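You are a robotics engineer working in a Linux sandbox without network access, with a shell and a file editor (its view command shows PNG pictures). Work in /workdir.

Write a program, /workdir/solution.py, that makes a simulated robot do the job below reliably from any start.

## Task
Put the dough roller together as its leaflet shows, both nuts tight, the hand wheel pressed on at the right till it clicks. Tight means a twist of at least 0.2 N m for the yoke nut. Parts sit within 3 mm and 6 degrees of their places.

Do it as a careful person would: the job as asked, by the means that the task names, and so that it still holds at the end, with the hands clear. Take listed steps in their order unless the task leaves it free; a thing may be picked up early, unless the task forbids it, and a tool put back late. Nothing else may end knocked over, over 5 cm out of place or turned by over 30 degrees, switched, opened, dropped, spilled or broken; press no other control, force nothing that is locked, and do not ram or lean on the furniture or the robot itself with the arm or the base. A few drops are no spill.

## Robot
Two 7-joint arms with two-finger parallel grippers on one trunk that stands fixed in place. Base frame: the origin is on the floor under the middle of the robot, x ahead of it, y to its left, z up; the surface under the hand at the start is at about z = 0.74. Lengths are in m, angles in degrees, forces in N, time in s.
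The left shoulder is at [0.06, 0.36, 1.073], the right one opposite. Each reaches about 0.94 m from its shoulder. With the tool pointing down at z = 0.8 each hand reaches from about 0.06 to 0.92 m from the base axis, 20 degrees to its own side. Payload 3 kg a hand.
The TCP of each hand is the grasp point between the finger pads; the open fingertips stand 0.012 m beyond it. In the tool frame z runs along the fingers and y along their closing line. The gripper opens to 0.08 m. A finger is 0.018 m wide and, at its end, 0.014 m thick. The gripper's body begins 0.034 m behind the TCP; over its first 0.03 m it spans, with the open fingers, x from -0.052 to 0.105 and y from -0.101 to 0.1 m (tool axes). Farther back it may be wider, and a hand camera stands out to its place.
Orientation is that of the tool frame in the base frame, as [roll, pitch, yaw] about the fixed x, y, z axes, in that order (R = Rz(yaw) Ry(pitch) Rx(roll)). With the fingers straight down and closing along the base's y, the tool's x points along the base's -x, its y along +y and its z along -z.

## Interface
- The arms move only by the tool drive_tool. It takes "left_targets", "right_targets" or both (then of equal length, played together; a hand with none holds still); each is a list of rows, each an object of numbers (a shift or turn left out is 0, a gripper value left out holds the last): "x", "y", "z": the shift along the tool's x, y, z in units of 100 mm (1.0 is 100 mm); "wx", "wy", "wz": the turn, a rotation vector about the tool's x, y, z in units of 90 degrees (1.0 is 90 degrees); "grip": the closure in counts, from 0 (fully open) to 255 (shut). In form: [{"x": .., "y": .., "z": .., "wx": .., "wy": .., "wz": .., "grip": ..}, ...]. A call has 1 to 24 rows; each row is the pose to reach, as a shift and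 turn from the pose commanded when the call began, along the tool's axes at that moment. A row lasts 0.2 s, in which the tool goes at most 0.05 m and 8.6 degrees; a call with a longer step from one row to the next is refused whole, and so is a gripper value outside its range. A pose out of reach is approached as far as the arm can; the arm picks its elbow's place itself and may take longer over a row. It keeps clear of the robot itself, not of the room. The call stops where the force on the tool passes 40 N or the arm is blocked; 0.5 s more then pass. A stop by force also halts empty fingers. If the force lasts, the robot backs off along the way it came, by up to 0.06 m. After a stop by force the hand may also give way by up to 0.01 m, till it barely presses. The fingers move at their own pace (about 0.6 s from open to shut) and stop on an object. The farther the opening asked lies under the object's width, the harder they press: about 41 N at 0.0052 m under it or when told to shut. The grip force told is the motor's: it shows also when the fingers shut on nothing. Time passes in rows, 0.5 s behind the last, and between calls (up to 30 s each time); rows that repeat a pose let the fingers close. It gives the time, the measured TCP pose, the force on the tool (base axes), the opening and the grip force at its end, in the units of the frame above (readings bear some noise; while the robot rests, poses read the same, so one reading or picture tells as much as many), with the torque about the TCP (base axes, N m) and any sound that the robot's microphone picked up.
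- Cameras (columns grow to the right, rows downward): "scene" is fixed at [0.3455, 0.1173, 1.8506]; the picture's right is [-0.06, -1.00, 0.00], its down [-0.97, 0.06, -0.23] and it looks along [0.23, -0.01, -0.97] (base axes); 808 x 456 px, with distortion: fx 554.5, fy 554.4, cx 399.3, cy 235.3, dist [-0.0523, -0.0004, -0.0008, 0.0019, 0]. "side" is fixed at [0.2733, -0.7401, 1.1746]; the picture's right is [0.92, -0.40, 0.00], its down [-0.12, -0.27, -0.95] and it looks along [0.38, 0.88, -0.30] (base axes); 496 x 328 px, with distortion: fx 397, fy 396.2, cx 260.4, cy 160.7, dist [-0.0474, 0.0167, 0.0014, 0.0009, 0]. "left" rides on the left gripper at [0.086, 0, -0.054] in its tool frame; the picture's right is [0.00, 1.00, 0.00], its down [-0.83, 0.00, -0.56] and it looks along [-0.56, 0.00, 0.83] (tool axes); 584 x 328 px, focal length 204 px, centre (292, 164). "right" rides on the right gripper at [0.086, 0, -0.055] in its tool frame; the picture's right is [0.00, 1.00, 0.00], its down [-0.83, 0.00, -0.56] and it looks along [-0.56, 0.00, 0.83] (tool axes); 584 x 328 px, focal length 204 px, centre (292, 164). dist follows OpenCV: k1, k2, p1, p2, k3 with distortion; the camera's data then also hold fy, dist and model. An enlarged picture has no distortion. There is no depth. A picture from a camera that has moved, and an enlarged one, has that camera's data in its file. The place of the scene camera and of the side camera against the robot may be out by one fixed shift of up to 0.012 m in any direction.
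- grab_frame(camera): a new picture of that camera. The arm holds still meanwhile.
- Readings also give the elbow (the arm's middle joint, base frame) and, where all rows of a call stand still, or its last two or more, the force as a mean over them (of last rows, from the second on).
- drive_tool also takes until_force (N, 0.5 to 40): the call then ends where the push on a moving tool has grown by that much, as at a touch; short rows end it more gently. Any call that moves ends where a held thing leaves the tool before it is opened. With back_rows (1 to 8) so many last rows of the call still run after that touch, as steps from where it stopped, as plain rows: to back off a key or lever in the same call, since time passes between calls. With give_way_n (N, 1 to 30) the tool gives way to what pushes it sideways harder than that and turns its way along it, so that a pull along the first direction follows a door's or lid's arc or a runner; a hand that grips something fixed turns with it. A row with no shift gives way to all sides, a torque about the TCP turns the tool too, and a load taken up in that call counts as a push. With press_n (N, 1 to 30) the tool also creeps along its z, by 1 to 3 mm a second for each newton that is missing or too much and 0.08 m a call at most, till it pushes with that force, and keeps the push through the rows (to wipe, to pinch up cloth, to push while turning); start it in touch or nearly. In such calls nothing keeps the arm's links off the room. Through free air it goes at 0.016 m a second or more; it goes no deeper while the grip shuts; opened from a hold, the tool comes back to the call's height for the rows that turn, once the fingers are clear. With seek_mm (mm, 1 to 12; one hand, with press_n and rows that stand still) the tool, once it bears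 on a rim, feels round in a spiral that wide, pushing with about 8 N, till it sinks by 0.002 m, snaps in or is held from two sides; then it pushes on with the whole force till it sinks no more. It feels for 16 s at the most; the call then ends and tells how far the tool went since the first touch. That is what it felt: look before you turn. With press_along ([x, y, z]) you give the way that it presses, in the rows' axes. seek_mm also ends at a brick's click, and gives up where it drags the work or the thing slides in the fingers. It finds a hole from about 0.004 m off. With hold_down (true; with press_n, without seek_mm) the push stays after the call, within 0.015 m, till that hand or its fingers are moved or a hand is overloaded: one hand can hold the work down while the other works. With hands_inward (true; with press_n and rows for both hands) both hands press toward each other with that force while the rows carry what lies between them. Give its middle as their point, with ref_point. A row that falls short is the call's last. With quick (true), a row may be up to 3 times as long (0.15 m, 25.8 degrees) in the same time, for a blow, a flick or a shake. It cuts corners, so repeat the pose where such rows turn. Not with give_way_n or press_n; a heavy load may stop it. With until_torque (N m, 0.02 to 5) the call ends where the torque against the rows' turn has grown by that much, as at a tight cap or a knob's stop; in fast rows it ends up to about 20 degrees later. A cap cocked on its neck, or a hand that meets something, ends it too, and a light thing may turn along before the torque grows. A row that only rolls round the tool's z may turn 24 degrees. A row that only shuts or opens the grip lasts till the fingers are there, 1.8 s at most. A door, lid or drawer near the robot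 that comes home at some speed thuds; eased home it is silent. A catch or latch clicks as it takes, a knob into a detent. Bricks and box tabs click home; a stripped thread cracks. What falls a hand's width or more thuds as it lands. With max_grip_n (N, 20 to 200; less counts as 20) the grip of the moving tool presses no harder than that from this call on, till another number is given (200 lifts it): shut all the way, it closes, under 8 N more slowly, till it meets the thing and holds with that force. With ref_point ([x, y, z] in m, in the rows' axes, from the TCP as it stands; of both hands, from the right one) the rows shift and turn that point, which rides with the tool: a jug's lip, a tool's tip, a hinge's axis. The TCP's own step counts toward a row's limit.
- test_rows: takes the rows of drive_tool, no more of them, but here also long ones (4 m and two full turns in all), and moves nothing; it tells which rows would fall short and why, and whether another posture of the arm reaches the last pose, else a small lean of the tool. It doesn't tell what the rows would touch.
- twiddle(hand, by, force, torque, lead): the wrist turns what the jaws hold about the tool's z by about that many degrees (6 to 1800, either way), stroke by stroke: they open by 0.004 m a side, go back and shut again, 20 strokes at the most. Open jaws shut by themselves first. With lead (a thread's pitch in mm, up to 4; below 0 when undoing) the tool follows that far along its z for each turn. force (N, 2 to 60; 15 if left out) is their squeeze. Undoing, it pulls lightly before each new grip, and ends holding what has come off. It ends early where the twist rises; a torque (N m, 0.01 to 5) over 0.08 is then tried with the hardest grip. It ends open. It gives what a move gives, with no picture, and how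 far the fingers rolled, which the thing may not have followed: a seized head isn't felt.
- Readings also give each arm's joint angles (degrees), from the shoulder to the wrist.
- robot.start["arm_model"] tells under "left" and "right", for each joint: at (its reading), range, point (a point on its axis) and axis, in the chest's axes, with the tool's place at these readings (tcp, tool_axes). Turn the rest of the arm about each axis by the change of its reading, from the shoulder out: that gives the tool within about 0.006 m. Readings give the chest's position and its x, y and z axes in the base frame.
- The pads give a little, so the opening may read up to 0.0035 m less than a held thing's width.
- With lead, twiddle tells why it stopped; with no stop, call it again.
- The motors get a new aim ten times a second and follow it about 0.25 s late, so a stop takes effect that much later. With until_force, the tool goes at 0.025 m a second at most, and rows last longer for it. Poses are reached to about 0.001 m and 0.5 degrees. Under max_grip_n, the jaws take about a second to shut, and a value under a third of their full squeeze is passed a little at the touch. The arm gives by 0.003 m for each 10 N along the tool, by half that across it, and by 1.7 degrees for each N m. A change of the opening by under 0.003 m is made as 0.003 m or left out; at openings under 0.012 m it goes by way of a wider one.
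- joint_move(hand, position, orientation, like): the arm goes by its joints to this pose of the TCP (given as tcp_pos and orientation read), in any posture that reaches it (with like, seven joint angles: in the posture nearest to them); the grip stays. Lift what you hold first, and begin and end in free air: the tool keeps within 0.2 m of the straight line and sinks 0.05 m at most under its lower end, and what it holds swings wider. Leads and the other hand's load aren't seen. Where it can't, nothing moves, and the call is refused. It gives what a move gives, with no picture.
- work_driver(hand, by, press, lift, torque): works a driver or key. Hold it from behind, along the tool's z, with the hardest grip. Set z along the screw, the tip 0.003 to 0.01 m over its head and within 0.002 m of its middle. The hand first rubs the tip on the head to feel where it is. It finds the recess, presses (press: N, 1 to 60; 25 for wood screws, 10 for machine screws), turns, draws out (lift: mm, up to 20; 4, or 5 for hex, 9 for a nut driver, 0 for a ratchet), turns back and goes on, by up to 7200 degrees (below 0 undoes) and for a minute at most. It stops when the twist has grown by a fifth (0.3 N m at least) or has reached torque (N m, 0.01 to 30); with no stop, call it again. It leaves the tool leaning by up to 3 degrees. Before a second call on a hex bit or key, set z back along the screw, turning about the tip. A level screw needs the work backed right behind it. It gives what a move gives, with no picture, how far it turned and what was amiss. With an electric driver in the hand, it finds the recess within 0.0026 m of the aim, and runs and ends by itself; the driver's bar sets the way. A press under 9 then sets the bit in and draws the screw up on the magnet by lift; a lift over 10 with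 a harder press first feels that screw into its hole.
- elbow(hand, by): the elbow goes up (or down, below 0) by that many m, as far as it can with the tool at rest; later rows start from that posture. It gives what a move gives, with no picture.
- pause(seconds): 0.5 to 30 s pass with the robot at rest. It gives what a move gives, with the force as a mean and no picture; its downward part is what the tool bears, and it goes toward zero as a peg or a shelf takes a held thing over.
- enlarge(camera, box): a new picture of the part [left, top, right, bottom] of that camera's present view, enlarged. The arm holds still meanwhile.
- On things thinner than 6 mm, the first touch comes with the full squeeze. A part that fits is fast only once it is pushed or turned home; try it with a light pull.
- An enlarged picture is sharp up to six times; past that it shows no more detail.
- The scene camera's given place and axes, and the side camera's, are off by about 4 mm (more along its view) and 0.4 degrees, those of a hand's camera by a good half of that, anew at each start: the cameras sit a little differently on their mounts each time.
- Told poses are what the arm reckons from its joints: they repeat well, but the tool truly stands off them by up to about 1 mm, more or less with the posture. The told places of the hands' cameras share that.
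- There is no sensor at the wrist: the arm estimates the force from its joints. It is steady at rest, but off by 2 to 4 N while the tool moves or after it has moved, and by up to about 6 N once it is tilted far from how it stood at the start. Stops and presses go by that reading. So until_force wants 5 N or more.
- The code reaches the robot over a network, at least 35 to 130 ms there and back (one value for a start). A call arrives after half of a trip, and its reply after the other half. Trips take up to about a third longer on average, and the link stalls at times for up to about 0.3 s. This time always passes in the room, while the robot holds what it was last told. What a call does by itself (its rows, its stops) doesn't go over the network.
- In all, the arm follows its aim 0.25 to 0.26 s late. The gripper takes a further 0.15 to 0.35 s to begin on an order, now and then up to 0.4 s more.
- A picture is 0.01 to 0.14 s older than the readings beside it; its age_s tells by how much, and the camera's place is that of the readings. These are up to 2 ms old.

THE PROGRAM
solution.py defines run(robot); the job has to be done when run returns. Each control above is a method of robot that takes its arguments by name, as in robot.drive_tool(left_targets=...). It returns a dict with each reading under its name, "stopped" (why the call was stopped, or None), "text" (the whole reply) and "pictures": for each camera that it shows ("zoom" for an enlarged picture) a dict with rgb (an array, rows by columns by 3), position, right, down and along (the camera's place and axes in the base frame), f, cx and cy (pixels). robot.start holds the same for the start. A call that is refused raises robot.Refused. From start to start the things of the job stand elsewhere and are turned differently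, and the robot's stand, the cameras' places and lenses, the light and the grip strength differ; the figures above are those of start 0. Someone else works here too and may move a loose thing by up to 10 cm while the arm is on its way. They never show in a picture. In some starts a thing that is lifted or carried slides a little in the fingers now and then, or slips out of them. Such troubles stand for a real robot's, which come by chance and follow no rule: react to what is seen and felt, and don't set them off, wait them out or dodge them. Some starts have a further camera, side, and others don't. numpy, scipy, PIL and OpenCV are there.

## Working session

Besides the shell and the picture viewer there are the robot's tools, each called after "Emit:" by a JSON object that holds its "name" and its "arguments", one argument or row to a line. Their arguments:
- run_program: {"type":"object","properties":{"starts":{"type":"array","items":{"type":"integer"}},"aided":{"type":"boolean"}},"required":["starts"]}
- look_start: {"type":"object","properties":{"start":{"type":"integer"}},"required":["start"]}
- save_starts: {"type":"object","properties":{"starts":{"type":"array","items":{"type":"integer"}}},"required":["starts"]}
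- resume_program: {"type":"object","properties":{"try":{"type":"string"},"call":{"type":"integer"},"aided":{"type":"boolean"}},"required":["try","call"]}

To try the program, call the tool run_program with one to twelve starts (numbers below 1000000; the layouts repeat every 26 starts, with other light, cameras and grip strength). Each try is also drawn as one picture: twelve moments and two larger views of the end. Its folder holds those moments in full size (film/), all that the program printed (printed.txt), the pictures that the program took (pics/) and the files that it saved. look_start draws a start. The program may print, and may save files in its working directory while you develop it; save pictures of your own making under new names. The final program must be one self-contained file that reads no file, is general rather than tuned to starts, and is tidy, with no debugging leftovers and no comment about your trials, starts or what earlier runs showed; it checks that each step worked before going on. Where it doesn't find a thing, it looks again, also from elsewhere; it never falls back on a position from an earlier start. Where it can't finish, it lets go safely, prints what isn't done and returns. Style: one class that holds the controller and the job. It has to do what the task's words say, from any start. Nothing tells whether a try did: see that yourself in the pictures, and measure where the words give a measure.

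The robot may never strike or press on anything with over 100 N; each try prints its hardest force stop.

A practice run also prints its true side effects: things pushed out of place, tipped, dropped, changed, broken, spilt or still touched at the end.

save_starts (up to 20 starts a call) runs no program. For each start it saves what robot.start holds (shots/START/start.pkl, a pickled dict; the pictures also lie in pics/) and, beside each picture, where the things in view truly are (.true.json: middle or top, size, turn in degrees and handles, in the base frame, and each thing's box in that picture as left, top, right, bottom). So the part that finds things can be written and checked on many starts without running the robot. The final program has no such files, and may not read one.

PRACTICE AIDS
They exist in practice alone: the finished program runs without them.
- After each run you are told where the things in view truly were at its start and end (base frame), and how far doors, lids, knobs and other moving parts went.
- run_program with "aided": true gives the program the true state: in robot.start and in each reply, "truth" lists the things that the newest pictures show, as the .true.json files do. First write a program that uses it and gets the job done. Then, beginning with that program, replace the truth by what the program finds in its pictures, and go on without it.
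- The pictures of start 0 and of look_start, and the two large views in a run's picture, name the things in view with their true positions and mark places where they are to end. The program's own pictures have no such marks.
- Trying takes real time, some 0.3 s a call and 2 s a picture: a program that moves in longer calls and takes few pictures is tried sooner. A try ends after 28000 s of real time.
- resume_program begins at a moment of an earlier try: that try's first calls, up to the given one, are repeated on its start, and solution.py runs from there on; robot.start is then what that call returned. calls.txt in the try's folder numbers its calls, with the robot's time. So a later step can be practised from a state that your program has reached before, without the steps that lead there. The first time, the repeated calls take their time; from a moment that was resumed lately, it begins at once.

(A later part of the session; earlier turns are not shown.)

```bash
cd /workdir && ls -la . src runs
```

```text
.:
total 116
drwxr-xr-x  8 agent agent 4096 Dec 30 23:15 .
drwxr-xr-x 22 root  root  4096 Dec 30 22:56 ..
-rw-r--r--  1 agent agent  196 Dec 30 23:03 cal_left0.pkl
-rw-r--r--  1 agent agent  661 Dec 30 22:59 cams.py
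-rw-r--r--  1 agent agent 1640 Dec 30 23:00 ex1.py
-rw-r--r--  1 agent agent 1285 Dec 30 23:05 ex2.py
-rw-r--r--  1 agent agent 1652 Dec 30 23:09 ex3.py
-rw-r--r--  1 agent agent 1309 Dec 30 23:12 ex4.py
-rw-r--r--  1 agent agent 3161 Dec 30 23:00 exlib.py
-rw-r--r--  1 agent agent 2018 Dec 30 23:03 g1.py
-rw-r--r--  1 agent agent  790 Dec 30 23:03 g1b.py
-rw-r--r--  1 agent agent 4207 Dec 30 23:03 g2.py
-rw-r--r--  1 agent agent 5641 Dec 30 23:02 geo.py
-rw-r--r--  1 agent agent   65 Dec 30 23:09 kin_test.py
-rw-r--r--  1 agent agent  630 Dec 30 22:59 mont.py
drwxr-xr-x  2 agent agent 4096 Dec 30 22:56 pics
-rw-r--r--  1 agent agent  423 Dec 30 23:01 pm.py
drwxr-xr-x 10 agent agent 4096 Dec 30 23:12 runs
drwxr-xr-x 15 agent agent 4096 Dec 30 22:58 shots
-rw-r--r--  1 agent agent  641 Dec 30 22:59 show.py
-rw-r--r--  1 agent agent 4470 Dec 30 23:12 solution.py
drwxr-xr-x  2 agent agent 4096 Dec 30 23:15 src
drwxr-xr-x  3 agent agent 4096 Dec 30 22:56 start0
-rw-r--r--  1 agent agent  903 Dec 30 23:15 t_kin.py
drwxr-xr-x  2 agent agent 4096 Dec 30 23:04 v

runs:
total 40
drwxr-xr-x 10 agent agent 4096 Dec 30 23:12 .
drwxr-xr-x  8 agent agent 4096 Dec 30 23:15 ..
drwxr-xr-x  4 agent agent 4096 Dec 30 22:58 002_start0
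drwxr-xr-x  4 agent agent 4096 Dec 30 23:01 003_start0
drwxr-xr-x  4 agent agent 4096 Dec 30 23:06 004_start0
drwxr-xr-x  4 agent agent 4096 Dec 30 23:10 005_start0
drwxr-xr-x  4 agent agent 4096 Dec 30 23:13 006_start1
drwxr-xr-x  4 agent agent 4096 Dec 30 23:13 006_start12
drwxr-xr-x  4 agent agent 4096 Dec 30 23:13 006_start4
drwxr-xr-x  4 agent agent 4096 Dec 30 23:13 006_start7

src:
total 48
drwxr-xr-x 2 agent agent 4096 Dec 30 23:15 .
drwxr-xr-x 8 agent agent 4096 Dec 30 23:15 ..
-rw-r--r-- 1 agent agent 1614 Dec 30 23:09 a_geometry.py
-rw-r--r-- 1 agent agent 9014 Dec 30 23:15 b_shapes.py
-rw-r--r-- 1 agent agent 8028 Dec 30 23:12 c_vision.py
-rw-r--r-- 1 agent agent 5165 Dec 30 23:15 d_parts.py
-rw-r--r-- 1 agent agent 6606 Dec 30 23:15 e_space.py
```

```bash
cd /workdir && cat src/a_geometry.py src/b_shapes.py
```

```text
"""Assemble the dough roller as its leaflet shows.

Lengths are in mm and angles in degrees; poses are 4 x 4 matrices. Every part has an edge model
that is fitted to the hand cameras' pictures, and grasps are planned against a height map of what
stands on the table.
"""
from itertools import product
from types import SimpleNamespace as Record

import cv2
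import numpy as np
from scipy import fft
from scipy.spatial.transform import Rotation

# ---------------------------------------------------------------------------------------- poses

X, Y, Z = AXES = np.eye(3)
SAME = np.eye(4)
inv = np.linalg.inv
norm = np.linalg.norm


def pose(place=(0, 0, 0), axes=AXES):
    result = np.eye(4)
    result[:3, :3], result[:3, 3] = axes, place
    return result


def shift(x=0.0, y=0.0, z=0.0):
    return pose((x, y, z))


def turn(axis, angle):
    return pose(axes=cv2.Rodrigues(np.radians(angle) * np.asarray(axis, float))[0])


def motion(step):
    """The pose for a shift (first three values) and a rotation vector (last three)."""
    return pose(step[:3], turn(step[3:], 1.0)[:3, :3])


def step_of(move):
    return np.r_[move[:3, 3], Rotation.from_matrix(move[:3, :3]).as_rotvec(degrees=True)]


def gap(first, second):
    """Distance and angle between two poses."""
    step = step_of(inv(first) @ second)
    return norm(step[:3]), norm(step[3:])


def apply(where, points):
    return np.asarray(points, float) @ where[:3, :3].T + where[:3, 3]


def heading(vector):
    return np.degrees(np.arctan2(vector[1], vector[0]))


def wrap(angle):
    return (angle + 180) % 360 - 180


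DOWN = turn(Y, 180)


# --------------------------------------------------------------------------------------- shapes
# A shape has edges (rows of point and direction), boxes (two corners) and rods (start, axis,
# radius, length). Boxes and rods hide edges and stand in the hand's way.

def line(start, end, spacing=1.5):
    start, end = np.array(start, float), np.array(end, float)
    length = norm(end - start)
    count = max(2, round(length / spacing))
    along = 0.7 + (length - 1.4) * (np.arange(count) + 0.5) / count
    direction = (end - start) / length
    return np.c_[start + along[:, None] * direction, np.tile(direction, (count, 1))]


def arc(centre, axis, radius, first=0, last=360, spacing=1.5):
    count = max(6, round(np.radians(last - first) * radius / spacing))
    angle = np.radians(first + (np.arange(count) + 0.5) / count * (last - first))[:, None]
    u, v = AXES[(axis + 1) % 3], AXES[(axis + 2) % 3]
    return np.c_[centre + radius * (np.cos(angle) * u + np.sin(angle) * v),
                 np.cos(angle) * v - np.sin(angle) * u]


def corners(box):
    return np.array(list(product(*zip(*box))), float)


def outline(box, spacing=1.5):
    points = corners(box)
    return np.vstack([line(points[i], points[i | bit], spacing)
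                      for i in range(8) for bit in (1, 2, 4) if not i & bit])


def shape(edges=(), boxes=(), rods=(), outlined=None):
    """The first `outlined` rods (all if None) also show their silhouettes."""
    boxes = np.sort(np.array(boxes, float).reshape(-1, 2, 3), axis=1)
    rods = [(np.array(start, float), *rest) for start, *rest in rods]
    ends = [corners(box) for box in boxes]
    for start, axis, radius, length in rods:
        across = radius * (1 - AXES[axis])
        ends.append(np.array([start - across, start + across + length * AXES[axis]]))
    ends = np.vstack(ends)
    bounds = np.array([ends.min(0), ends.max(0)])
    return Record(edges=np.vstack([np.empty((0, 6)), *edges]), boxes=boxes, rods=rods,
                  outlined=rods[:outlined], bounds=bounds, radius=norm(ends, axis=1).max())


SIGNS = list(product((-1, 1), repeat=2))
SLOT_X, SLOT_Z = 75.0, 44.7
PIN_Y, PILLAR_Z, PIN_Z, STUD_Z = 19.2, 110.6, 122.0, 132.0
POST_X, POST_Y, POST_Z, POST_PIN_Z = 52.0, 48.0, 77.7, 89.0
BEARING_H, SPACER_H, YOKE_H, NUT_H, CHUTE_H = 22.0, 36.6, 12.0, 14.0, 14.0
STUB_START, STUB_END, HUB_X = 90.0, 108.0, -11.8
BOARD_SIZE = np.array([760.0, 340.0, 12.0])


def frame_shape():
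    """Origin under the base; the studs are at the back (+y) and the wheel goes to the right (+x)."""
    boxes = [[(-94.6, -74.4, 1.5), (94.6, 74.4, 14)]]
    edges, rods = [outline(boxes[0], 4)], []
    for i, j in SIGNS:
        pillar = [(i * 69, j * 12.5, 14), (i * 81, j * 26, PILLAR_Z)]
        post = [(i * 46.2, j * 32.2, 14), (i * 57.7, j * 63.7, POST_Z)]
        boxes += [pillar, post, [(i * 69, 0, 14), (i * 81, j * 12.5, SLOT_Z)]]
        upright = outline(pillar, 2.5)
        edges += [upright[(abs(upright[:, 1]) > 13) | (upright[:, 2] > SLOT_Z)], outline(post, 2.5),
                  line((i * (SLOT_X + 6 * j), -12.5, SLOT_Z), (i * (SLOT_X + 6 * j), 12.5, SLOT_Z))]
        for foot, top in (((i * SLOT_X, j * PIN_Y, PILLAR_Z), STUD_Z if j > 0 else PIN_Z),
                          ((i * POST_X, j * POST_Y, POST_Z), POST_PIN_Z)):
            rods.append((foot, 2, 3.0, top - foot[2] - 1))
            edges.append(arc((*foot[:2], top), 2, 2.0))
    return shape(edges, boxes, rods)


def block_shape(height, grooved):
    """An H-shaped block that slides between two pillars, with grooves in the given end faces."""
    top, groove = height / 2, 6.2
    floor = -top + groove * (-1 in grooved)
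    boxes, edges = [[(-6.9, -11.7, floor), (6.9, 11.7, top - groove)]], []
    for i, j in SIGNS:
        boxes += [[(i * 6.9, j * groove, -top), (i * 11.85, j * 16.9, top)],
                  [(0, j * groove, -top), (i * 6.9, j * 11.7, top)],
                  [(i * 6.9, 0, floor), (i * 11.85, j * groove, top - groove)]]
        path = [(0, 11.7), (6.9, 11.7), (6.9, 16.9), (11.85, 16.9)]
        edges += [line((i * x, j * y, -top), (i * x, j * y, top)) for x, y in path[1:]]
        for end in (-1, 1):
            rim = path + ([(11.85, groove), (0, groove)] if end in grooved else [(11.85, 0)])
            points = [(i * x, j * y, end * top) for x, y in rim]
            edges += [line(a, b) for a, b in zip(points, points[1:])]
    for i, end in product((-1, 1), grooved):
        edges.append(arc((i * 11.85, 0, end * (top + 0.3)), 0, groove + 0.1, 95 + 90 * end, 265 + 90 * end))
    return shape(edges, boxes)


def roller_shape(stub):
    rods = [((-62, 0, 0), 0, 18.0, 124), ((-90, 0, 0), 0, 6.0, 28), ((62, 0, 0), 0, 6.0, 28)]
    edges = [arc((i * x, 0, 0), 0, radius) for i in (-1, 1) for x, radius in ((62, 17.8), (89.6, 5.8))]
    if stub:
        rods.append(((STUB_START, 0, 0), 0, 4.9, STUB_END - STUB_START))
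        edges.append(arc((STUB_END - 0.5, 0, 0), 0, 4.6))
    return shape(edges, rods=rods)


def yoke_shape():
    box = [(-9.7, -30, -YOKE_H / 2), (9.7, 30, YOKE_H / 2)]
    holes = [arc((0, j * PIN_Y, k * YOKE_H / 2), 2, 3.65, spacing=0.8) for j, k in SIGNS]
    return shape([outline(box), *holes], [box])


def nut_shape():
    edges = [arc((0, 0, k * z), 2, radius, spacing=spacing) for k in (-1, 1)
             for z, radius, spacing in ((7, 13.25, 1.2), (7, 4.1, 0.8), (6, 14.0, 2.0))]
    return shape(edges, rods=[((0, 0, -6), 2, 14.0, 12), ((0, 0, -7), 2, 13.2, NUT_H)], outlined=1)


def chute_shape():
    low, plate = -CHUTE_H / 2, 2.8 - CHUTE_H / 2
    boxes, edges = [[(-45.1, -27.9, low), (45.1, 27.9, plate)]], []
    for i in (-1, 1):
        boxes.append([(i * 45.1, -27.9, low), (i * 59, 27.9, -low)])
        edges += [outline(boxes[-1], 2), line((i * 45.1, -27.9, plate), (i * 45.1, 27.9, plate), 2),
                  line((-45.1, i * 27.9, plate), (45.1, i * 27.9, plate), 2),
                  *(arc((i * POST_X, 0, z), 2, 3.7, spacing=1.0) for z in (low, -low))]
    return shape(edges, boxes)


def wheel_shape():
    """Axis along x, the handle on the +x side. A ring of short rods stands for the rim."""
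    rods = [((HUB_X, 0, 0), 0, 12.0, 7.5 - HUB_X)]
    rods += [((-7.5, 36 * np.cos(a), 36 * np.sin(a)), 0, 3.6, 15) for a in np.radians(range(0, 360, 9))]
    edges = [arc((x, 0, 0), 0, radius) for x in (HUB_X, 7.5) for radius in (12.0, 5.45)]
    edges += [arc((i * x, 0, 0), 0, radius, spacing=2.5)
              for i in (-1, 1) for x, radius in ((5.5, 40.0), (7.55, 38.0), (7.55, 32.0))]
    return shape(edges, rods=rods, outlined=1)


def finger_shape(width):
    """Both fingers in the tool frame, at the given opening."""
    slices = ((9, 0, 14, -7, 12), (10, 8, 19, -13, -6), (10.5, 12, 23.5, -19, -13), (10.5, 12, 26.5, -34, -19))
    return shape(boxes=[[(-x, j * (width / 2 + near), low), (x, j * (width / 2 + far), high)]
                        for j in (-1, 1) for x, near, far, low, high in slices])


# The gripper's body, the block on its back, its camera with the bracket, and the wrist.
PALM = shape(boxes=[[(-21, -101, -60), (21, 101, -35)], [(-29, -101, -150), (29, 101, -60)],
                    [(-51, -21, -86), (-27, 21, -49)], [(76, -13, -84), (101, 13, -49)],
                    [(101, -13, -84), (111, 13, -57)], [(28, -6, -104), (80, 6, -68)],
                    [(-46, -46, -210), (46, 46, -105)]])


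def hidden(body, points, eye):
    """Which points the body hides from the eye, all in the body's own frame."""
    rays = eye - points + 1e-9
    low = (body.boxes[:, 0, None] + 0.15 - points) / rays
    high = (body.boxes[:, 1, None] - 0.15 - points) / rays
    enter, leave = np.minimum(low, high).max(2), np.maximum(low, high).min(2)
    result = ((enter < leave) & (leave > 0) & (enter < 1)).any(0)
    for start, axis, radius, length in body.rods:
        offset, across = points - start, 1 - AXES[axis]
        a, b = rays ** 2 @ across, (offset * rays) @ across
        spread = b * b - a * (offset ** 2 @ across - (radius - 0.15) ** 2)
        root = np.sqrt(np.maximum(spread, 0))
        ends = (np.array([[0.15], [length - 0.15]]) - offset[:, axis]) / rays[:, axis]
        enter, leave = np.maximum((-b - root) / a, ends.min(0)), np.minimum((root - b) / a, ends.max(0))
        result |= (enter < leave) & (leave > 0) & (enter < 1)
    return result


def seen_edges(body, eye):
    """The edges and silhouettes that show from the eye, in the body's own frame."""
    edges = [body.edges]
    for start, axis, radius, length in body.outlined:
        toward = (eye - start) * (1 - AXES[axis])
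        distance = max(norm(toward), radius)
        toward, ratio = toward / distance, radius / distance
        aside = np.cross(AXES[axis], toward) * np.sqrt(1 - ratio ** 2)
        for side in (-1, 1):
            foot = start + radius * (ratio * toward + side * aside)
            edges.append(line(foot, foot + length * AXES[axis], 1.5 + length / 100))
    edges = np.vstack(edges)
    return edges[~hidden(body, edges[:, :3], eye)]
```

```bash
cd /workdir && cat src/c_vision.py src/d_parts.py
```

```text
# --------------------------------------------------------------------------------------- vision

def project(picture, points):
    """Pixels and depths of points in the base frame."""
    local = (np.asarray(points, float) - picture.view[:3, 3]) @ picture.view[:3, :3]
    depth = np.maximum(local[..., 2], 1.0)
    return local[..., :2] / depth[..., None] * picture.f + picture.centre, depth


def on_level(picture, pixel, level):
    """Where the ray through a pixel meets a level plane."""
    ray = picture.view[:3, :3] @ np.r_[(np.asarray(pixel) - picture.centre) / picture.f, 1]
    return picture.view[:3, 3] + ray * (level - picture.view[2, 3]) / min(ray[2], -1e-3)


def inside(picture, pixels, margin=3):
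    return ((pixels > margin) & (pixels < np.array(picture.rgb.shape[1::-1]) - 1 - margin)).all(-1)


def slopes(rgb):
    """Colour gradients, with dark regions brightened."""
    image = cv2.GaussianBlur(16 * np.sqrt(rgb.astype(np.float32) + 8), (0, 0), 0.9)
    return cv2.Sobel(image, -1, 1, 0) / 8, cv2.Sobel(image, -1, 0, 1) / 8


def firmness(slope):
    """From 0 for noise and soft shadows to 1 for a clear edge."""
    return slope ** 2 / (slope ** 2 + 16)


def edge_field(rgb):
    """Per pixel a complex number: the edge's firmness and twice its normal's angle."""
    across, down = slopes(rgb)
    field = ((across + 1j * down) ** 2).sum(2)
    return (field * firmness(np.sqrt(abs(field))) / (abs(field) + 1e-6)).astype(np.complex64)


def edge_pixels(picture, body, where, others=()):
    """The points, pixels, depths and pixel normals of a body's edges as a picture shows them."""
    eye = picture.view[:3, 3]
    edges = seen_edges(body, apply(inv(where), eye))
    points = apply(where, edges[:, :3])
    pixels, depth = project(picture, points)
    along = project(picture, points + edges[:, 3:] @ where[:3, :3].T * 0.1)[0] - pixels
    length = norm(along, axis=1)
    keep = length * depth > 0.025 * picture.f
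    for other, place in others:
        back = inv(place)
        keep[keep] = ~hidden(other, apply(back, points[keep]), apply(back, eye))
    return points[keep], pixels[keep], depth[keep], along[keep, ::-1] * (-1, 1) / length[keep, None]


def probe(picture, body, where, others, reach):
    """Search across each edge of the body, `reach` mm either way, for edges in the picture."""
    points, pixels, depth, normals = edge_pixels(picture, body, where, [*others, *picture.fingers])
    keep = inside(picture, pixels)
    if keep.sum() < 8:
        return None
    points, pixels, depth, normals = points[keep], pixels[keep], depth[keep], normals[keep]
    grain = np.median(depth) / picture.f
    span = int(np.clip(reach / grain, 3, 30))
    offsets = np.arange(-span, span + 1.0)
    spots = (pixels[:, None] + normals[:, None] * offsets[:, None]).astype(np.float32)
    across, down = (cv2.remap(slope, spots, None, cv2.INTER_LINEAR) for slope in picture.slopes)
    nx, ny = normals[:, 0, None, None], normals[:, 1, None, None]
    slope = np.maximum(norm(across * nx + down * ny, axis=2) - 1.5 * norm(across * ny - down * nx, axis=2), 0)
    before, middle, after = slope[:, :-2], slope[:, 1:-1], slope[:, 2:]
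    peak = (middle >= before) & (middle > after)
    fine = np.where(peak, 0.5 * (after - before) / np.maximum(2 * middle - before - after, 1e-6), 0)
    return Record(points=points, depth=depth, normals=normals, pixels=pixels, grain=grain,
                  offsets=(offsets[1:-1] + fine) * depth[:, None] / picture.f,
                  weights=peak * firmness(middle))


def support(pictures, body, where, others=()):
    """The share of the body's visible edges that the pictures confirm."""
    marks = []
    for picture in pictures:
        found = probe(picture, body, where, others, 1.5)
        if found:
            leeway = max(0.35, 0.9 * found.grain)
            marks.append((found.weights * np.exp(-0.5 * (found.offsets / leeway) ** 2)).max(1))
    marks = np.concatenate([[], *marks])
    return marks.sum() / max(len(marks), 30)


def edge_rows(picture, found, where):
    """How the edges move in the picture with the body (six columns) and with the camera (six)."""
    slant = ((found.pixels - picture.centre) * found.normals).sum(1) / picture.f
    local = np.c_[found.normals, -slant]
    world = local @ picture.view[:3, :3].T
    arms = apply(inv(picture.view), found.points)
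    return np.c_[world, np.radians(np.cross(found.points - where[:3, 3], world)),
                 -local, -np.radians(np.cross(arms, local))]


def fit(pictures, body, where, slack, others=(), reaches=(3, 1.5, 0.8), axes=AXES, camera_slack=0.0):
    """Move a body till its edges lie on those in the pictures.

    `slack` tells how far it may shift along and turn about `axes`. With `camera_slack` the camera
    may move on its mount too, and the pictures' views are corrected.
    """
    spread = np.zeros((12, 12))
    spread[:3, :3], spread[3:6, 3:6] = axes * slack[:3], axes * slack[3:]
    spread[6:, 6:] = np.diag(np.ones(6) * camera_slack)
    moved = np.zeros(12)
    for reach in reaches:
        probes = [(picture, probe(picture, body, where, others, reach)) for picture in pictures]
        probes = [(edge_rows(picture, found, where) @ spread, found) for picture, found in probes if found]
        step = np.zeros(12)
        for share in np.geomspace(0.5, 0.17, 7):
            normal, pull = np.eye(12), -moved
            for rows, found in probes:
                width = max(share * reach, 0.7 * found.grain, 0.15)
                near = found.weights * np.exp(-0.5 * ((found.offsets - (rows @ step)[:, None]) / width) ** 2)
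                total = near.sum(1)
                weight = total / (total + 0.15) / (0.5 + 1.5 * found.grain) ** 2
                normal = normal + rows.T @ (rows * weight[:, None])
                pull = pull + rows.T @ (weight * (near * found.offsets).sum(1) / (total + 1e-9))
            step = np.linalg.solve(normal, pull)
        moved = moved + step
        step = spread @ step
        where = pose(where[:3, 3] + step[:3], turn(step[3:6], 1.0)[:3, :3] @ where[:3, :3])
        for picture in pictures if np.any(camera_slack) else ():
            picture.view = picture.view @ motion(step[6:])
    return where


def scan(picture, body, guesses, reach, grain, count=4):
    """Slide each guessed pose up to `reach` mm over the picture; give the best poses."""
    middle, depth = project(picture, guesses[0][:3, 3])
    scale = min(1.0, depth / picture.f / grain)
    per_mm = picture.f * scale / depth
    span = int(reach * per_mm) + 1
    size = fft.next_fast_len(int(2.5 * body.radius * per_mm) + 2 * span + 8)
    small = cv2.resize(picture.rgb, None, fx=scale, fy=scale, interpolation=cv2.INTER_AREA)
    corner = np.round(middle * scale - size / 2)
    patch = cv2.warpAffine(small, np.c_[np.eye(2), -corner], (size, size), borderMode=cv2.BORDER_REPLICATE)
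    field = edge_field(patch)
    spectrum = fft.fft2(field)
    results = []
    for guess in guesses:
        _, pixels, _, normals = edge_pixels(picture, body, guess)
        cells = np.round((pixels + 0.5) * scale - 0.5 - corner).astype(int) % size
        template = np.zeros((size, size), np.complex64)
        template[cells[:, 1], cells[:, 0]] = (normals @ (1, 1j)) ** 2
        match = fft.ifft2(spectrum * fft.fft2(template).conj()).real
        match = np.roll(match, span, (0, 1))[:2 * span + 1, :2 * span + 1]
        row, column = np.unravel_index(match.argmax(), match.shape)
        pixel = project(picture, guess[:3, 3])[0] + (np.array([column, row]) - span) / scale
        results.append((match.max() / (np.count_nonzero(template) + 20),
                        pose(on_level(picture, pixel, guess[2, 3]), guess[:3, :3])))
    results.sort(key=lambda result: -result[0])
    best = []
    for _, where in results:
        if all(gap(where, other)[0] > 3 * grain or gap(where, other)[1] > 17 for other in best):
            best.append(where)
            if len(best) == count:
                break
    return best


# ---------------------------------------------------------------------------------------- parts
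# A grasp is the tool's pose in the part's frame, with the width between the pads and a cost.

def pinches(width, closing, leans, backs=(0,), places=(SAME,), cost=0.0):
    """Grasps that close along the part's x or y, leaning about that line, either way round."""
    across = turn(Z, 90) if closing is X else SAME
    return [Record(tool=place @ across @ turn(Y, lean) @ shift(z=back) @ turn(Z, flip) @ DOWN,
                   width=width, cost=cost + 0.15 * rank)
            for place in places for lean in leans for rank, back in enumerate(backs) for flip in (0, 180)]


def block_grasps(height):
    rise = height / 2 - 9
    around = np.arange(-180, 180, 7.5)
    return [*pinches(24, X, np.arange(-30, 31, 7.5), (9,), [shift(z=rise)]),
            *pinches(24, X, np.arange(150, 211, 7.5), (9,), [shift(z=-rise)]),
            *pinches(24, X, around, (5, 9), cost=0.5), *pinches(34, Y, around, (5, 9), cost=0.5)]


def roller_grasps():
    return [grasp for x in (0, -12, 12, -24, 24) for grasp in pinches(
        36, Y, (0, -10, 10, -20, 20, -28, 28, -35, 35), (2,),
        [shift(x) @ turn(X, roll) for roll in (0, -6, 6, -12, 12, -18, 18)], abs(x) / 20)]


def kind(name, body, seats, grasps, alike, rests, entry, spin=None, fall=0):
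    """What is known of a kind of part.

    seats: its places on the frame. alike: turns that leave it looking the same. rests: the ways
    in which it can lie, the right way up first. entry: how far over its seat it meets its guides.
    spin: the axis about which it is round. fall: how far it may slide down its guides by itself.
    """
    return Record(name=name, shape=body, seats=seats, grasps=grasps, alike=alike, rests=rests,
                  entry=entry, spin=spin, fall=fall)


def both_sides(y, z):
    return [shift(x, y, z) for x in (-SLOT_X, SLOT_X)]


LEANS = (0, -8, 8, -16, 16, -24, 24, -32, 32)
HALF_TURN = [SAME, turn(Z, 180)]
ANY_HALF_TURN = [*HALF_TURN, turn(X, 180), turn(Y, 180)]
ROLLS = [turn(X, roll) for roll in (0, -6, 6, -12, 12, -18, 18)]
LYING = [SAME, turn(Y, 90), turn(X, 90)]
DRIVE_Z = SLOT_Z + BEARING_H
PRESSURE_Z = DRIVE_Z + SPACER_H

FRAME = kind("frame", frame_shape(), [], [], [SAME], [SAME], 0)
BEARING = kind("bearing", block_shape(BEARING_H, (1,)), both_sides(0, SLOT_Z + BEARING_H / 2),
               block_grasps(BEARING_H), HALF_TURN, [*LYING, turn(X, 180)], PILLAR_Z - SLOT_Z, fall=40)
DRIVE = kind("drive roller", roller_shape(True), [shift(z=DRIVE_Z)], roller_grasps(), ROLLS, [SAME],
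             PILLAR_Z - DRIVE_Z + 6, spin=X, fall=4)
SPACER = kind("spacer", block_shape(SPACER_H, (-1, 1)), both_sides(0, DRIVE_Z + SPACER_H / 2),
              block_grasps(SPACER_H), ANY_HALF_TURN, LYING, PILLAR_Z - DRIVE_Z, fall=10)
PRESSURE = kind("pressure roller", roller_shape(False), [shift(z=PRESSURE_Z)], roller_grasps(),
                [roll @ flip for roll in ROLLS for flip in HALF_TURN], [SAME], 13, spin=X)
YOKE = kind("yoke", yoke_shape(), both_sides(0, PILLAR_Z + YOKE_H / 2),
            [*pinches(60, Y, [*LEANS, *np.arange(30, 61, 7.5), *-np.arange(30, 61, 7.5)], (8, 10, 12), [SAME, turn(Y, 180)]),
             *pinches(20, X, LEANS, (8, 10), [SAME, turn(Y, 180)], 0.5)],
            ANY_HALF_TURN, [SAME, turn(Y, 90)], STUD_Z - PILLAR_Z)
NUT = kind("nut", nut_shape(), both_sides(PIN_Y, PILLAR_Z + YOKE_H + NUT_H / 2),
           pinches(28, Y, (0, -12, 12, -24, 24), (7.5, 10), [turn(Z, a) for a in range(0, 180, 20)]),
           [turn(Z, a) for a in range(0, 360, 20)], [SAME], STUD_Z - PILLAR_Z - YOKE_H, spin=Z)
CHUTE = kind("chute", chute_shape(), [shift(0, y, POST_Z + CHUTE_H / 2) for y in (-POST_Y, POST_Y)],
             [*pinches(14, X, LEANS, (9.3, 11, 12.5), [shift(x, y) for x in (-52, 52) for y in (0, -9, 9, -16, 16)]),
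              *pinches(56, Y, LEANS, (7.5, 10), [shift(x) for x in (-50, 50)], 0.5)],
             HALF_TURN, [SAME], POST_PIN_Z - POST_Z, fall=3)
WHEEL = kind("hand wheel", wheel_shape(), [shift(STUB_START - HUB_X, 0, DRIVE_Z)],
             pinches(15, X, (0,), (40,), [turn(X, a) for a in range(-40, 41, 10)]),
             [turn(X, a) for a in range(-100, 101, 5)], [SAME], 0, spin=X)
STEPS = [BEARING, DRIVE, SPACER, PRESSURE, YOKE, NUT, CHUTE, WHEEL]


def part(what, where):
    """A part on the table; `seat` is its pose on the frame once it is there."""
    return Record(kind=what, where=where, seat=None)


def height_range(body, where):
    """The lowest and highest z of a body."""
    heights = [apply(where, corners(box))[:, 2] for box in body.boxes]
    for start, axis, radius, length in body.rods:
        ends = apply(where, [start, start + length * AXES[axis]])[:, 2]
        swell = radius * np.sqrt(max(0, 1 - where[2, axis] ** 2))
        heights += [ends - swell, ends + swell]
    heights = np.concatenate(heights)
    return heights.min(), heights.max()


def resting(body, axes, place, level):
    """The pose with these axes at this place that just touches a level surface."""
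    where = pose((*place[:2], 0), axes[:3, :3])
    return shift(z=level - height_range(body, where)[0]) @ where
```

```bash
cd /workdir && cat src/e_space.py; cat exlib.py; cat show.py; cat mont.py; cat t_kin.py
```

```text
# ---------------------------------------------------------------------------------- free space

MAP_SIZE = 1500
MARGINS = (1, 2, 4, 7)


def stamps(body, where):
    """The body as flat-topped outlines: (height, points)."""
    boxes = list(body.boxes)
    for start, axis, radius, length in body.rods:
        for angle in np.radians((15, 35, 55, 75)):
            half = radius * 1.06 * (np.cos(angle) * AXES[axis - 1] + np.sin(angle) * AXES[axis - 2])
            boxes.append([start - half, start + half + length * AXES[axis]])
    points = [apply(where, corners(box)) for box in boxes]
    return [(box[:, 2].max(), box[:, :2]) for box in points]


def height_map(middle, level, bodies):
    """Heights on a 1 mm grid, once for each margin that is kept round things."""
    origin = np.round(middle[:2]) - MAP_SIZE / 2
    heights = np.full((MAP_SIZE, MAP_SIZE), level, np.float32)
    for top, points in sorted((s for body in bodies for s in stamps(*body)), key=lambda s: s[0]):
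        hull = cv2.convexHull(np.round((points - origin) * 16).astype(np.int32))
        cv2.fillConvexPoly(heights, hull, float(top), shift=4)
    discs = [cv2.getStructuringElement(cv2.MORPH_ELLIPSE, (2 * m + 1,) * 2) for m in MARGINS]
    return Record(origin=origin, heights=heights, grown=[cv2.dilate(heights, disc) for disc in discs])


def skin(boxes, spacing):
    """Points all over the faces of boxes."""
    points = []
    for low, high in boxes:
        ticks = [np.linspace(a, b, int(np.ceil((b - a) / spacing)) + 1) for a, b in zip(low, high)]
        grid = np.stack(np.meshgrid(*ticks), -1).reshape(-1, 3)
        points.append(grid[((grid == low) | (grid == high)).any(1)])
    return np.vstack(points)


PALM_SKIN = skin(PALM.boxes + np.array([[-1.0], [1.0]]), 6.5)
FINGER_SKIN = skin(finger_shape(0).boxes[:4], 3.5)


def hand_points(*widths):
    fingers = np.vstack([FINGER_SKIN - Y * width / 2 for width in widths])
    return np.vstack([PALM_SKIN, fingers, fingers * (1, -1, 1)])


def clearance(ground, points):
    """The widest margin (0 if none) that points keep from everything, all the way up from there."""
    cells = np.clip(np.round(points[:, :2] - ground.origin), 0, MAP_SIZE - 1).astype(int)
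    free = 0
    for margin, heights in zip(MARGINS, ground.grown):
        if (heights[cells[:, 1], cells[:, 0]] > points[:, 2] - 1.1).any():
            break
        free = margin
    return free


# ----------------------------------------------------------------------------------------- arms

def arm_of(start, name):
    """What stays the same about an arm: its links, its wrist's range and its camera's mount."""
    model = start["arm_model"][name]
    points = np.array(model["point"]) * 1000
    side = 1 if name == "left" else -1
    drop = (np.array(model["tcp"]) * 1000 - points[5]) @ model["tool_axes"][2]
    return Record(name=name, side=side, shoulder=points[0] + np.array(start["chest position"]) * 1000,
                  upper=norm(points[3] - points[0]), fore=norm(points[5] - points[3]), drop=drop,
                  crank=np.sqrt(norm(np.array(model["tcp"]) * 1000 - points[5]) ** 2 - drop ** 2),
                  twists=np.sort(side * np.array(model["range"][6])), trim=None, holds=None)


def posture(arm, tool):
    """The arm's stretch, wrist bend and hand twist at a tool pose, with the elbow up."""
    along = tool[:3, 2]
    hub = tool[:3, 3] - arm.drop * along - arm.shoulder
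    forearm = hub / norm(hub)
    for _ in range(4):
        outward = forearm - along * (forearm @ along)
        outward /= norm(outward) + 1e-9
        wrist = hub - arm.crank * outward
        stretch = norm(wrist)
        way = wrist / stretch
        up = Z - way * way[2]
        near = (arm.upper ** 2 - arm.fore ** 2 + stretch ** 2) / (2 * stretch)
        elbow = near * way + np.sqrt(max(arm.upper ** 2 - near ** 2, 0)) * up / (norm(up) + 1e-9)
        forearm = (wrist - elbow) / norm(wrist - elbow)
    twist = np.degrees(np.arctan2(outward @ tool[:3, 1], -outward @ tool[:3, 0]))
    middle = arm.twists.mean()
    return stretch, np.degrees(np.arccos(np.clip(forearm @ along, -1, 1))), middle + wrap(-twist - middle)


def strain(arm, tool):
    """How awkward a tool pose is for an arm; infinite if it is out of reach."""
    stretch, bend, twist = posture(arm, tool)
    spare = min(twist - arm.twists[0], arm.twists[1] - twist)
    if not 190 < stretch < arm.upper + arm.fore - 9 or spare < 8 or bend < 12:
        return np.inf
    return (max(0, stretch - 660) ** 2 / 800 + max(0, 270 - stretch) / 25 + max(0, 45 - spare) / 15
            + max(0, 35 - bend) / 10 + (1 + tool[2, 2]) * 4)


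def lean_and_yaw(tool):
    """Split the tool's attitude into a level rotation vector and a turn about the vertical."""
    axis = np.cross(-Z, tool[:3, 2])
    lean = axis / (norm(axis) + 1e-9) * np.degrees(np.arccos(np.clip(-tool[2, 2], -1, 1)))
    return lean, heading(-(turn(lean, -1.0) @ tool)[:2, 0])


def route(arm, start, goal, height):
    """Poses that lead up to a height, round the shoulder and the wrist's stop, and to the goal."""
    (lean0, yaw0), (lean1, yaw1) = lean_and_yaw(start), lean_and_yaw(goal)
    swing = wrap(heading(goal[:3, 3] - arm.shoulder) - heading(start[:3, 3] - arm.shoulder))
    expected = swing + posture(arm, goal)[2] - posture(arm, start)[2]
    yaw1 = yaw0 + expected + wrap(yaw1 - yaw0 - expected)
    first, last = (np.r_[end[:2, 3], max(end[2, 3], height)] for end in (start, goal))
    count = int(max(norm(last - first) / 150, abs(yaw1 - yaw0) / 45, norm(lean1 - lean0) / 25)) + 1
    poses = []
    for share in np.linspace(0, 1, count + 1):
        place = first + share * (last - first)
        if 0 < share < 1:
            out = (place - arm.shoulder)[:2]
            place[:2] += out * max(0, 340 / norm(out) - 1)
        attitude = turn(lean0 + share * (lean1 - lean0), 1.0) @ turn(Z, yaw0 + share * (yaw1 - yaw0)) @ DOWN
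        poses.append(pose(place, attitude[:3, :3]))
    return [*poses, goal]


def in_steps(start, poses, stride, swivel=8.0):
    """Fill in poses so that no step is longer than a row may be."""
    steps = []
    for goal in poses:
        move = step_of(inv(start) @ goal)
        count = int(np.ceil(max(norm(move[:3]) / stride, norm(move[3:]) / swivel) - 1e-3))
        steps += [start @ motion(move * (k + 1) / count) for k in range(count)]
        start = goal
    return steps


def rows_for(start, poses):
    scale = np.repeat((100.0, 90.0), 3)
    return [dict(zip(("x", "y", "z", "wx", "wy", "wz"), map(float, step_of(inv(start) @ goal) / scale)))
            for goal in poses]


import numpy as np, pickle, cv2, time
from scipy.spatial.transform import Rotation as Ro
np.set_printoptions(precision=4,suppress=True,linewidth=200)
def rot(axis,deg): 
    a=np.array(axis,float); return Ro.from_rotvec(a/np.linalg.norm(a)*np.radians(deg)).as_matrix()
def down(yaw): return rot([0,0,1],yaw)@np.diag([-1.,1,-1])
CAMP=np.array([0.0857,0,-0.0544]); CAMA=np.array([-0.562,0,0.827])
class Ex:
    def __init__(s,robot):
        s.r=robot; s.last=robot.start; s.pics=[]
    def call(s,name,**k):
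        r=getattr(s.r,name)(**k)
        if 'left_tcp_pos' in r: s.last=r
        return r
    def pose(s,h):
        return np.array(s.last[h+'_tcp_pos']),Ro.from_euler('xyz',s.last[h+'_orientation'],degrees=True).as_matrix()
    def rows(s,h,p,R,step=0.045,astep=8,grip=None):
        p0,R0=s.pose(h); d=R0.T@(np.array(p)-p0); w=Ro.from_matrix(R0.T@R).as_rotvec(degrees=True)
        n=int(max(1,np.ceil(np.linalg.norm(d)/step),np.ceil(np.linalg.norm(w)/astep)))
        rows=[]
        for i in range(1,min(n,24)+1):
            a=d*i/n*10; b=w*i/n/90
            r=dict(x=a[0],y=a[1],z=a[2],wx=b[0],wy=b[1],wz=b[2]); r={k:float(v) for k,v in r.items()}
            if grip is not None: r['grip']=grip
            rows.append(r)
        return rows,n<=24
    def move(s,h,p,R=None,step=0.045,astep=8,grip=None,verbose=False,**k):
        if R is None: R=s.pose(h)[1]
        while True:
            rows,done=s.rows(h,p,R,step,astep,grip)
            r=s.call('drive_tool',**{h+'_targets':rows},**k)
            if done or r['stopped']: break
        p1,R1=s.pose(h)
        e=np.linalg.norm(p1-p)
        if verbose or r['stopped'] or e>0.003: print('move',h,np.array(p),'->',p1,'aerr %.2f'%np.degrees(Ro.from_matrix(R1.T@R).magnitude()),'F',r[h+'_wrist_force'],'T',r[h+'_torque'],'w',r[h+'_width'],r['stopped'],list(r.get('pictures',{})),s.extra(r))
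        return r
    def extra(s,r):
        return [l for l in r['text'].split('\n') if not l.startswith(('left_','right_','chest','time'))]
    def grip(s,h,g,n=1,**k):
        r=s.call('drive_tool',**{h+'_targets':[dict(grip=g)]*n},**k)
        print('grip',h,g,r[h+'_width'],r[h+'_grasp_force'],r[h+'_wrist_force'],r['time'],s.extra(r)); return r
    def keep(s,tag,pic,h=None):
        d=dict(pic); d['tag']=tag
        if h: d['tool']=s.pose(h); d['hand']=h; d['width']=s.last[h+'_width']
        s.pics.append(d); return d
    def zoom(s,h,X,rad,tag):
        p,R=s.pose(h); c=p+R@CAMP; a=R@CAMA; ri=R[:,1]; dn=np.cross(a,ri)
        v=np.array(X)-c; z=v@a; u=292+204.3*v@ri/z; w=164+204.3*v@dn/z
        hh=max(204.3*rad/z,27.4); hh=min(hh,163); hw=hh*584/328
        u=np.clip(u,hw,584-hw); w=np.clip(w,hh,328-hh)
        r=s.call('enlarge',camera=h,box=[int(u-hw),int(w-hh),int(u+hw),int(w+hh)])
        return s.keep(tag,r['pictures']['zoom'],h)
    def view(s,h,X,dist,az,elev,**k):
        """camera looks at X heading az (deg), elev below horizontal; tool is vertical for elev=55.8"""
        R=rot([0,0,1],az)@rot([0,1,0],elev-55.8)@down(0)
        c=np.array(X)-R@CAMA*dist
        return s.move(h,c-R@CAMP,R,**k)
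    def save(s,name='pics.pkl'): pickle.dump(s.pics,open(name,'wb'))
import json,glob,sys,pickle
for s in sys.argv[1:]:
    th={}
    for f in glob.glob(f'shots/{s}/pics/*.true.json'):
        for t in json.load(open(f))['things']:
            th[(t['name'],tuple(t['centre']))]=t
    st=pickle.load(open(f'shots/{s}/start.pkl','rb'))
    print('START',s,list(st['pictures']),st['left_tcp_pos'],st['right_tcp_pos'],st['chest position'],st['chest axes'][0], st['pictures']['scene']['position'])
    for k in sorted(th):
        t=th[k]; print('  ',t['name'],t['centre'],t['size'],t['yaw'],t['tilt'],t['foot_top_z'],{a:b for a,b in t.items() if a not in('name','centre','size','yaw','tilt','foot_top_z','box')})
import cv2,sys,numpy as np
def mont(files,cols,out,scale=1.0):
    ims=[cv2.imread(f) if isinstance(f,str) else f for f in files]
    if scale!=1: ims=[cv2.resize(i,None,fx=scale,fy=scale,interpolation=cv2.INTER_AREA if scale<1 else cv2.INTER_CUBIC) for i in ims]
    h=max(i.shape[0] for i in ims); w=max(i.shape[1] for i in ims)
    rows=(len(ims)+cols-1)//cols
    M=np.zeros((rows*h,cols*w,3),np.uint8)
    for k,i in enumerate(ims):
        M[k//cols*h:k//cols*h+i.shape[0],k%cols*w:k%cols*w+i.shape[1]]=i
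    cv2.imwrite(out,M)
if __name__=='__main__':
    mont(sys.argv[4:],int(sys.argv[2]),sys.argv[1],float(sys.argv[3]))
import glob,pickle,time
for f in sorted(glob.glob('src/[a-e]_*.py')): exec(compile(open(f).read(),f,'exec'))
for s in (0,3,5):
    st=pickle.load(open(f'shots/{s}/start.pkl','rb'))
    for h in('left','right'):
        arm=arm_of(st,h); T=pose(np.array(st[h+'_tcp_pos'])*1000,Rotation.from_euler('xyz',st[h+'_orientation'],degrees=True).as_matrix())
        print(h,posture(arm,T),posture(arm,T@turn(Z,-30))[2],st[h+'_joint angles'],strain(arm,T))
print(arm, len(PALM_SKIN),len(FINGER_SKIN),[ (k.name,len(k.grasps),len(k.shape.edges)) for k in [FRAME]+STEPS])
t=time.time(); g=height_map(np.array([600,0]),740,[(FRAME.shape,shift(600,0,752))]); print(time.time()-t)
P=hand_points(24,30); t=time.time()
for z in range(90,110): print(clearance(g,apply(shift(675,0,752+z)@turn(Z,90)@DOWN,P)),end=' ')
print((time.time()-t)/20)
t=time.time(); [strain(arm,T) for _ in range(100)]; print((time.time()-t)/100)
```

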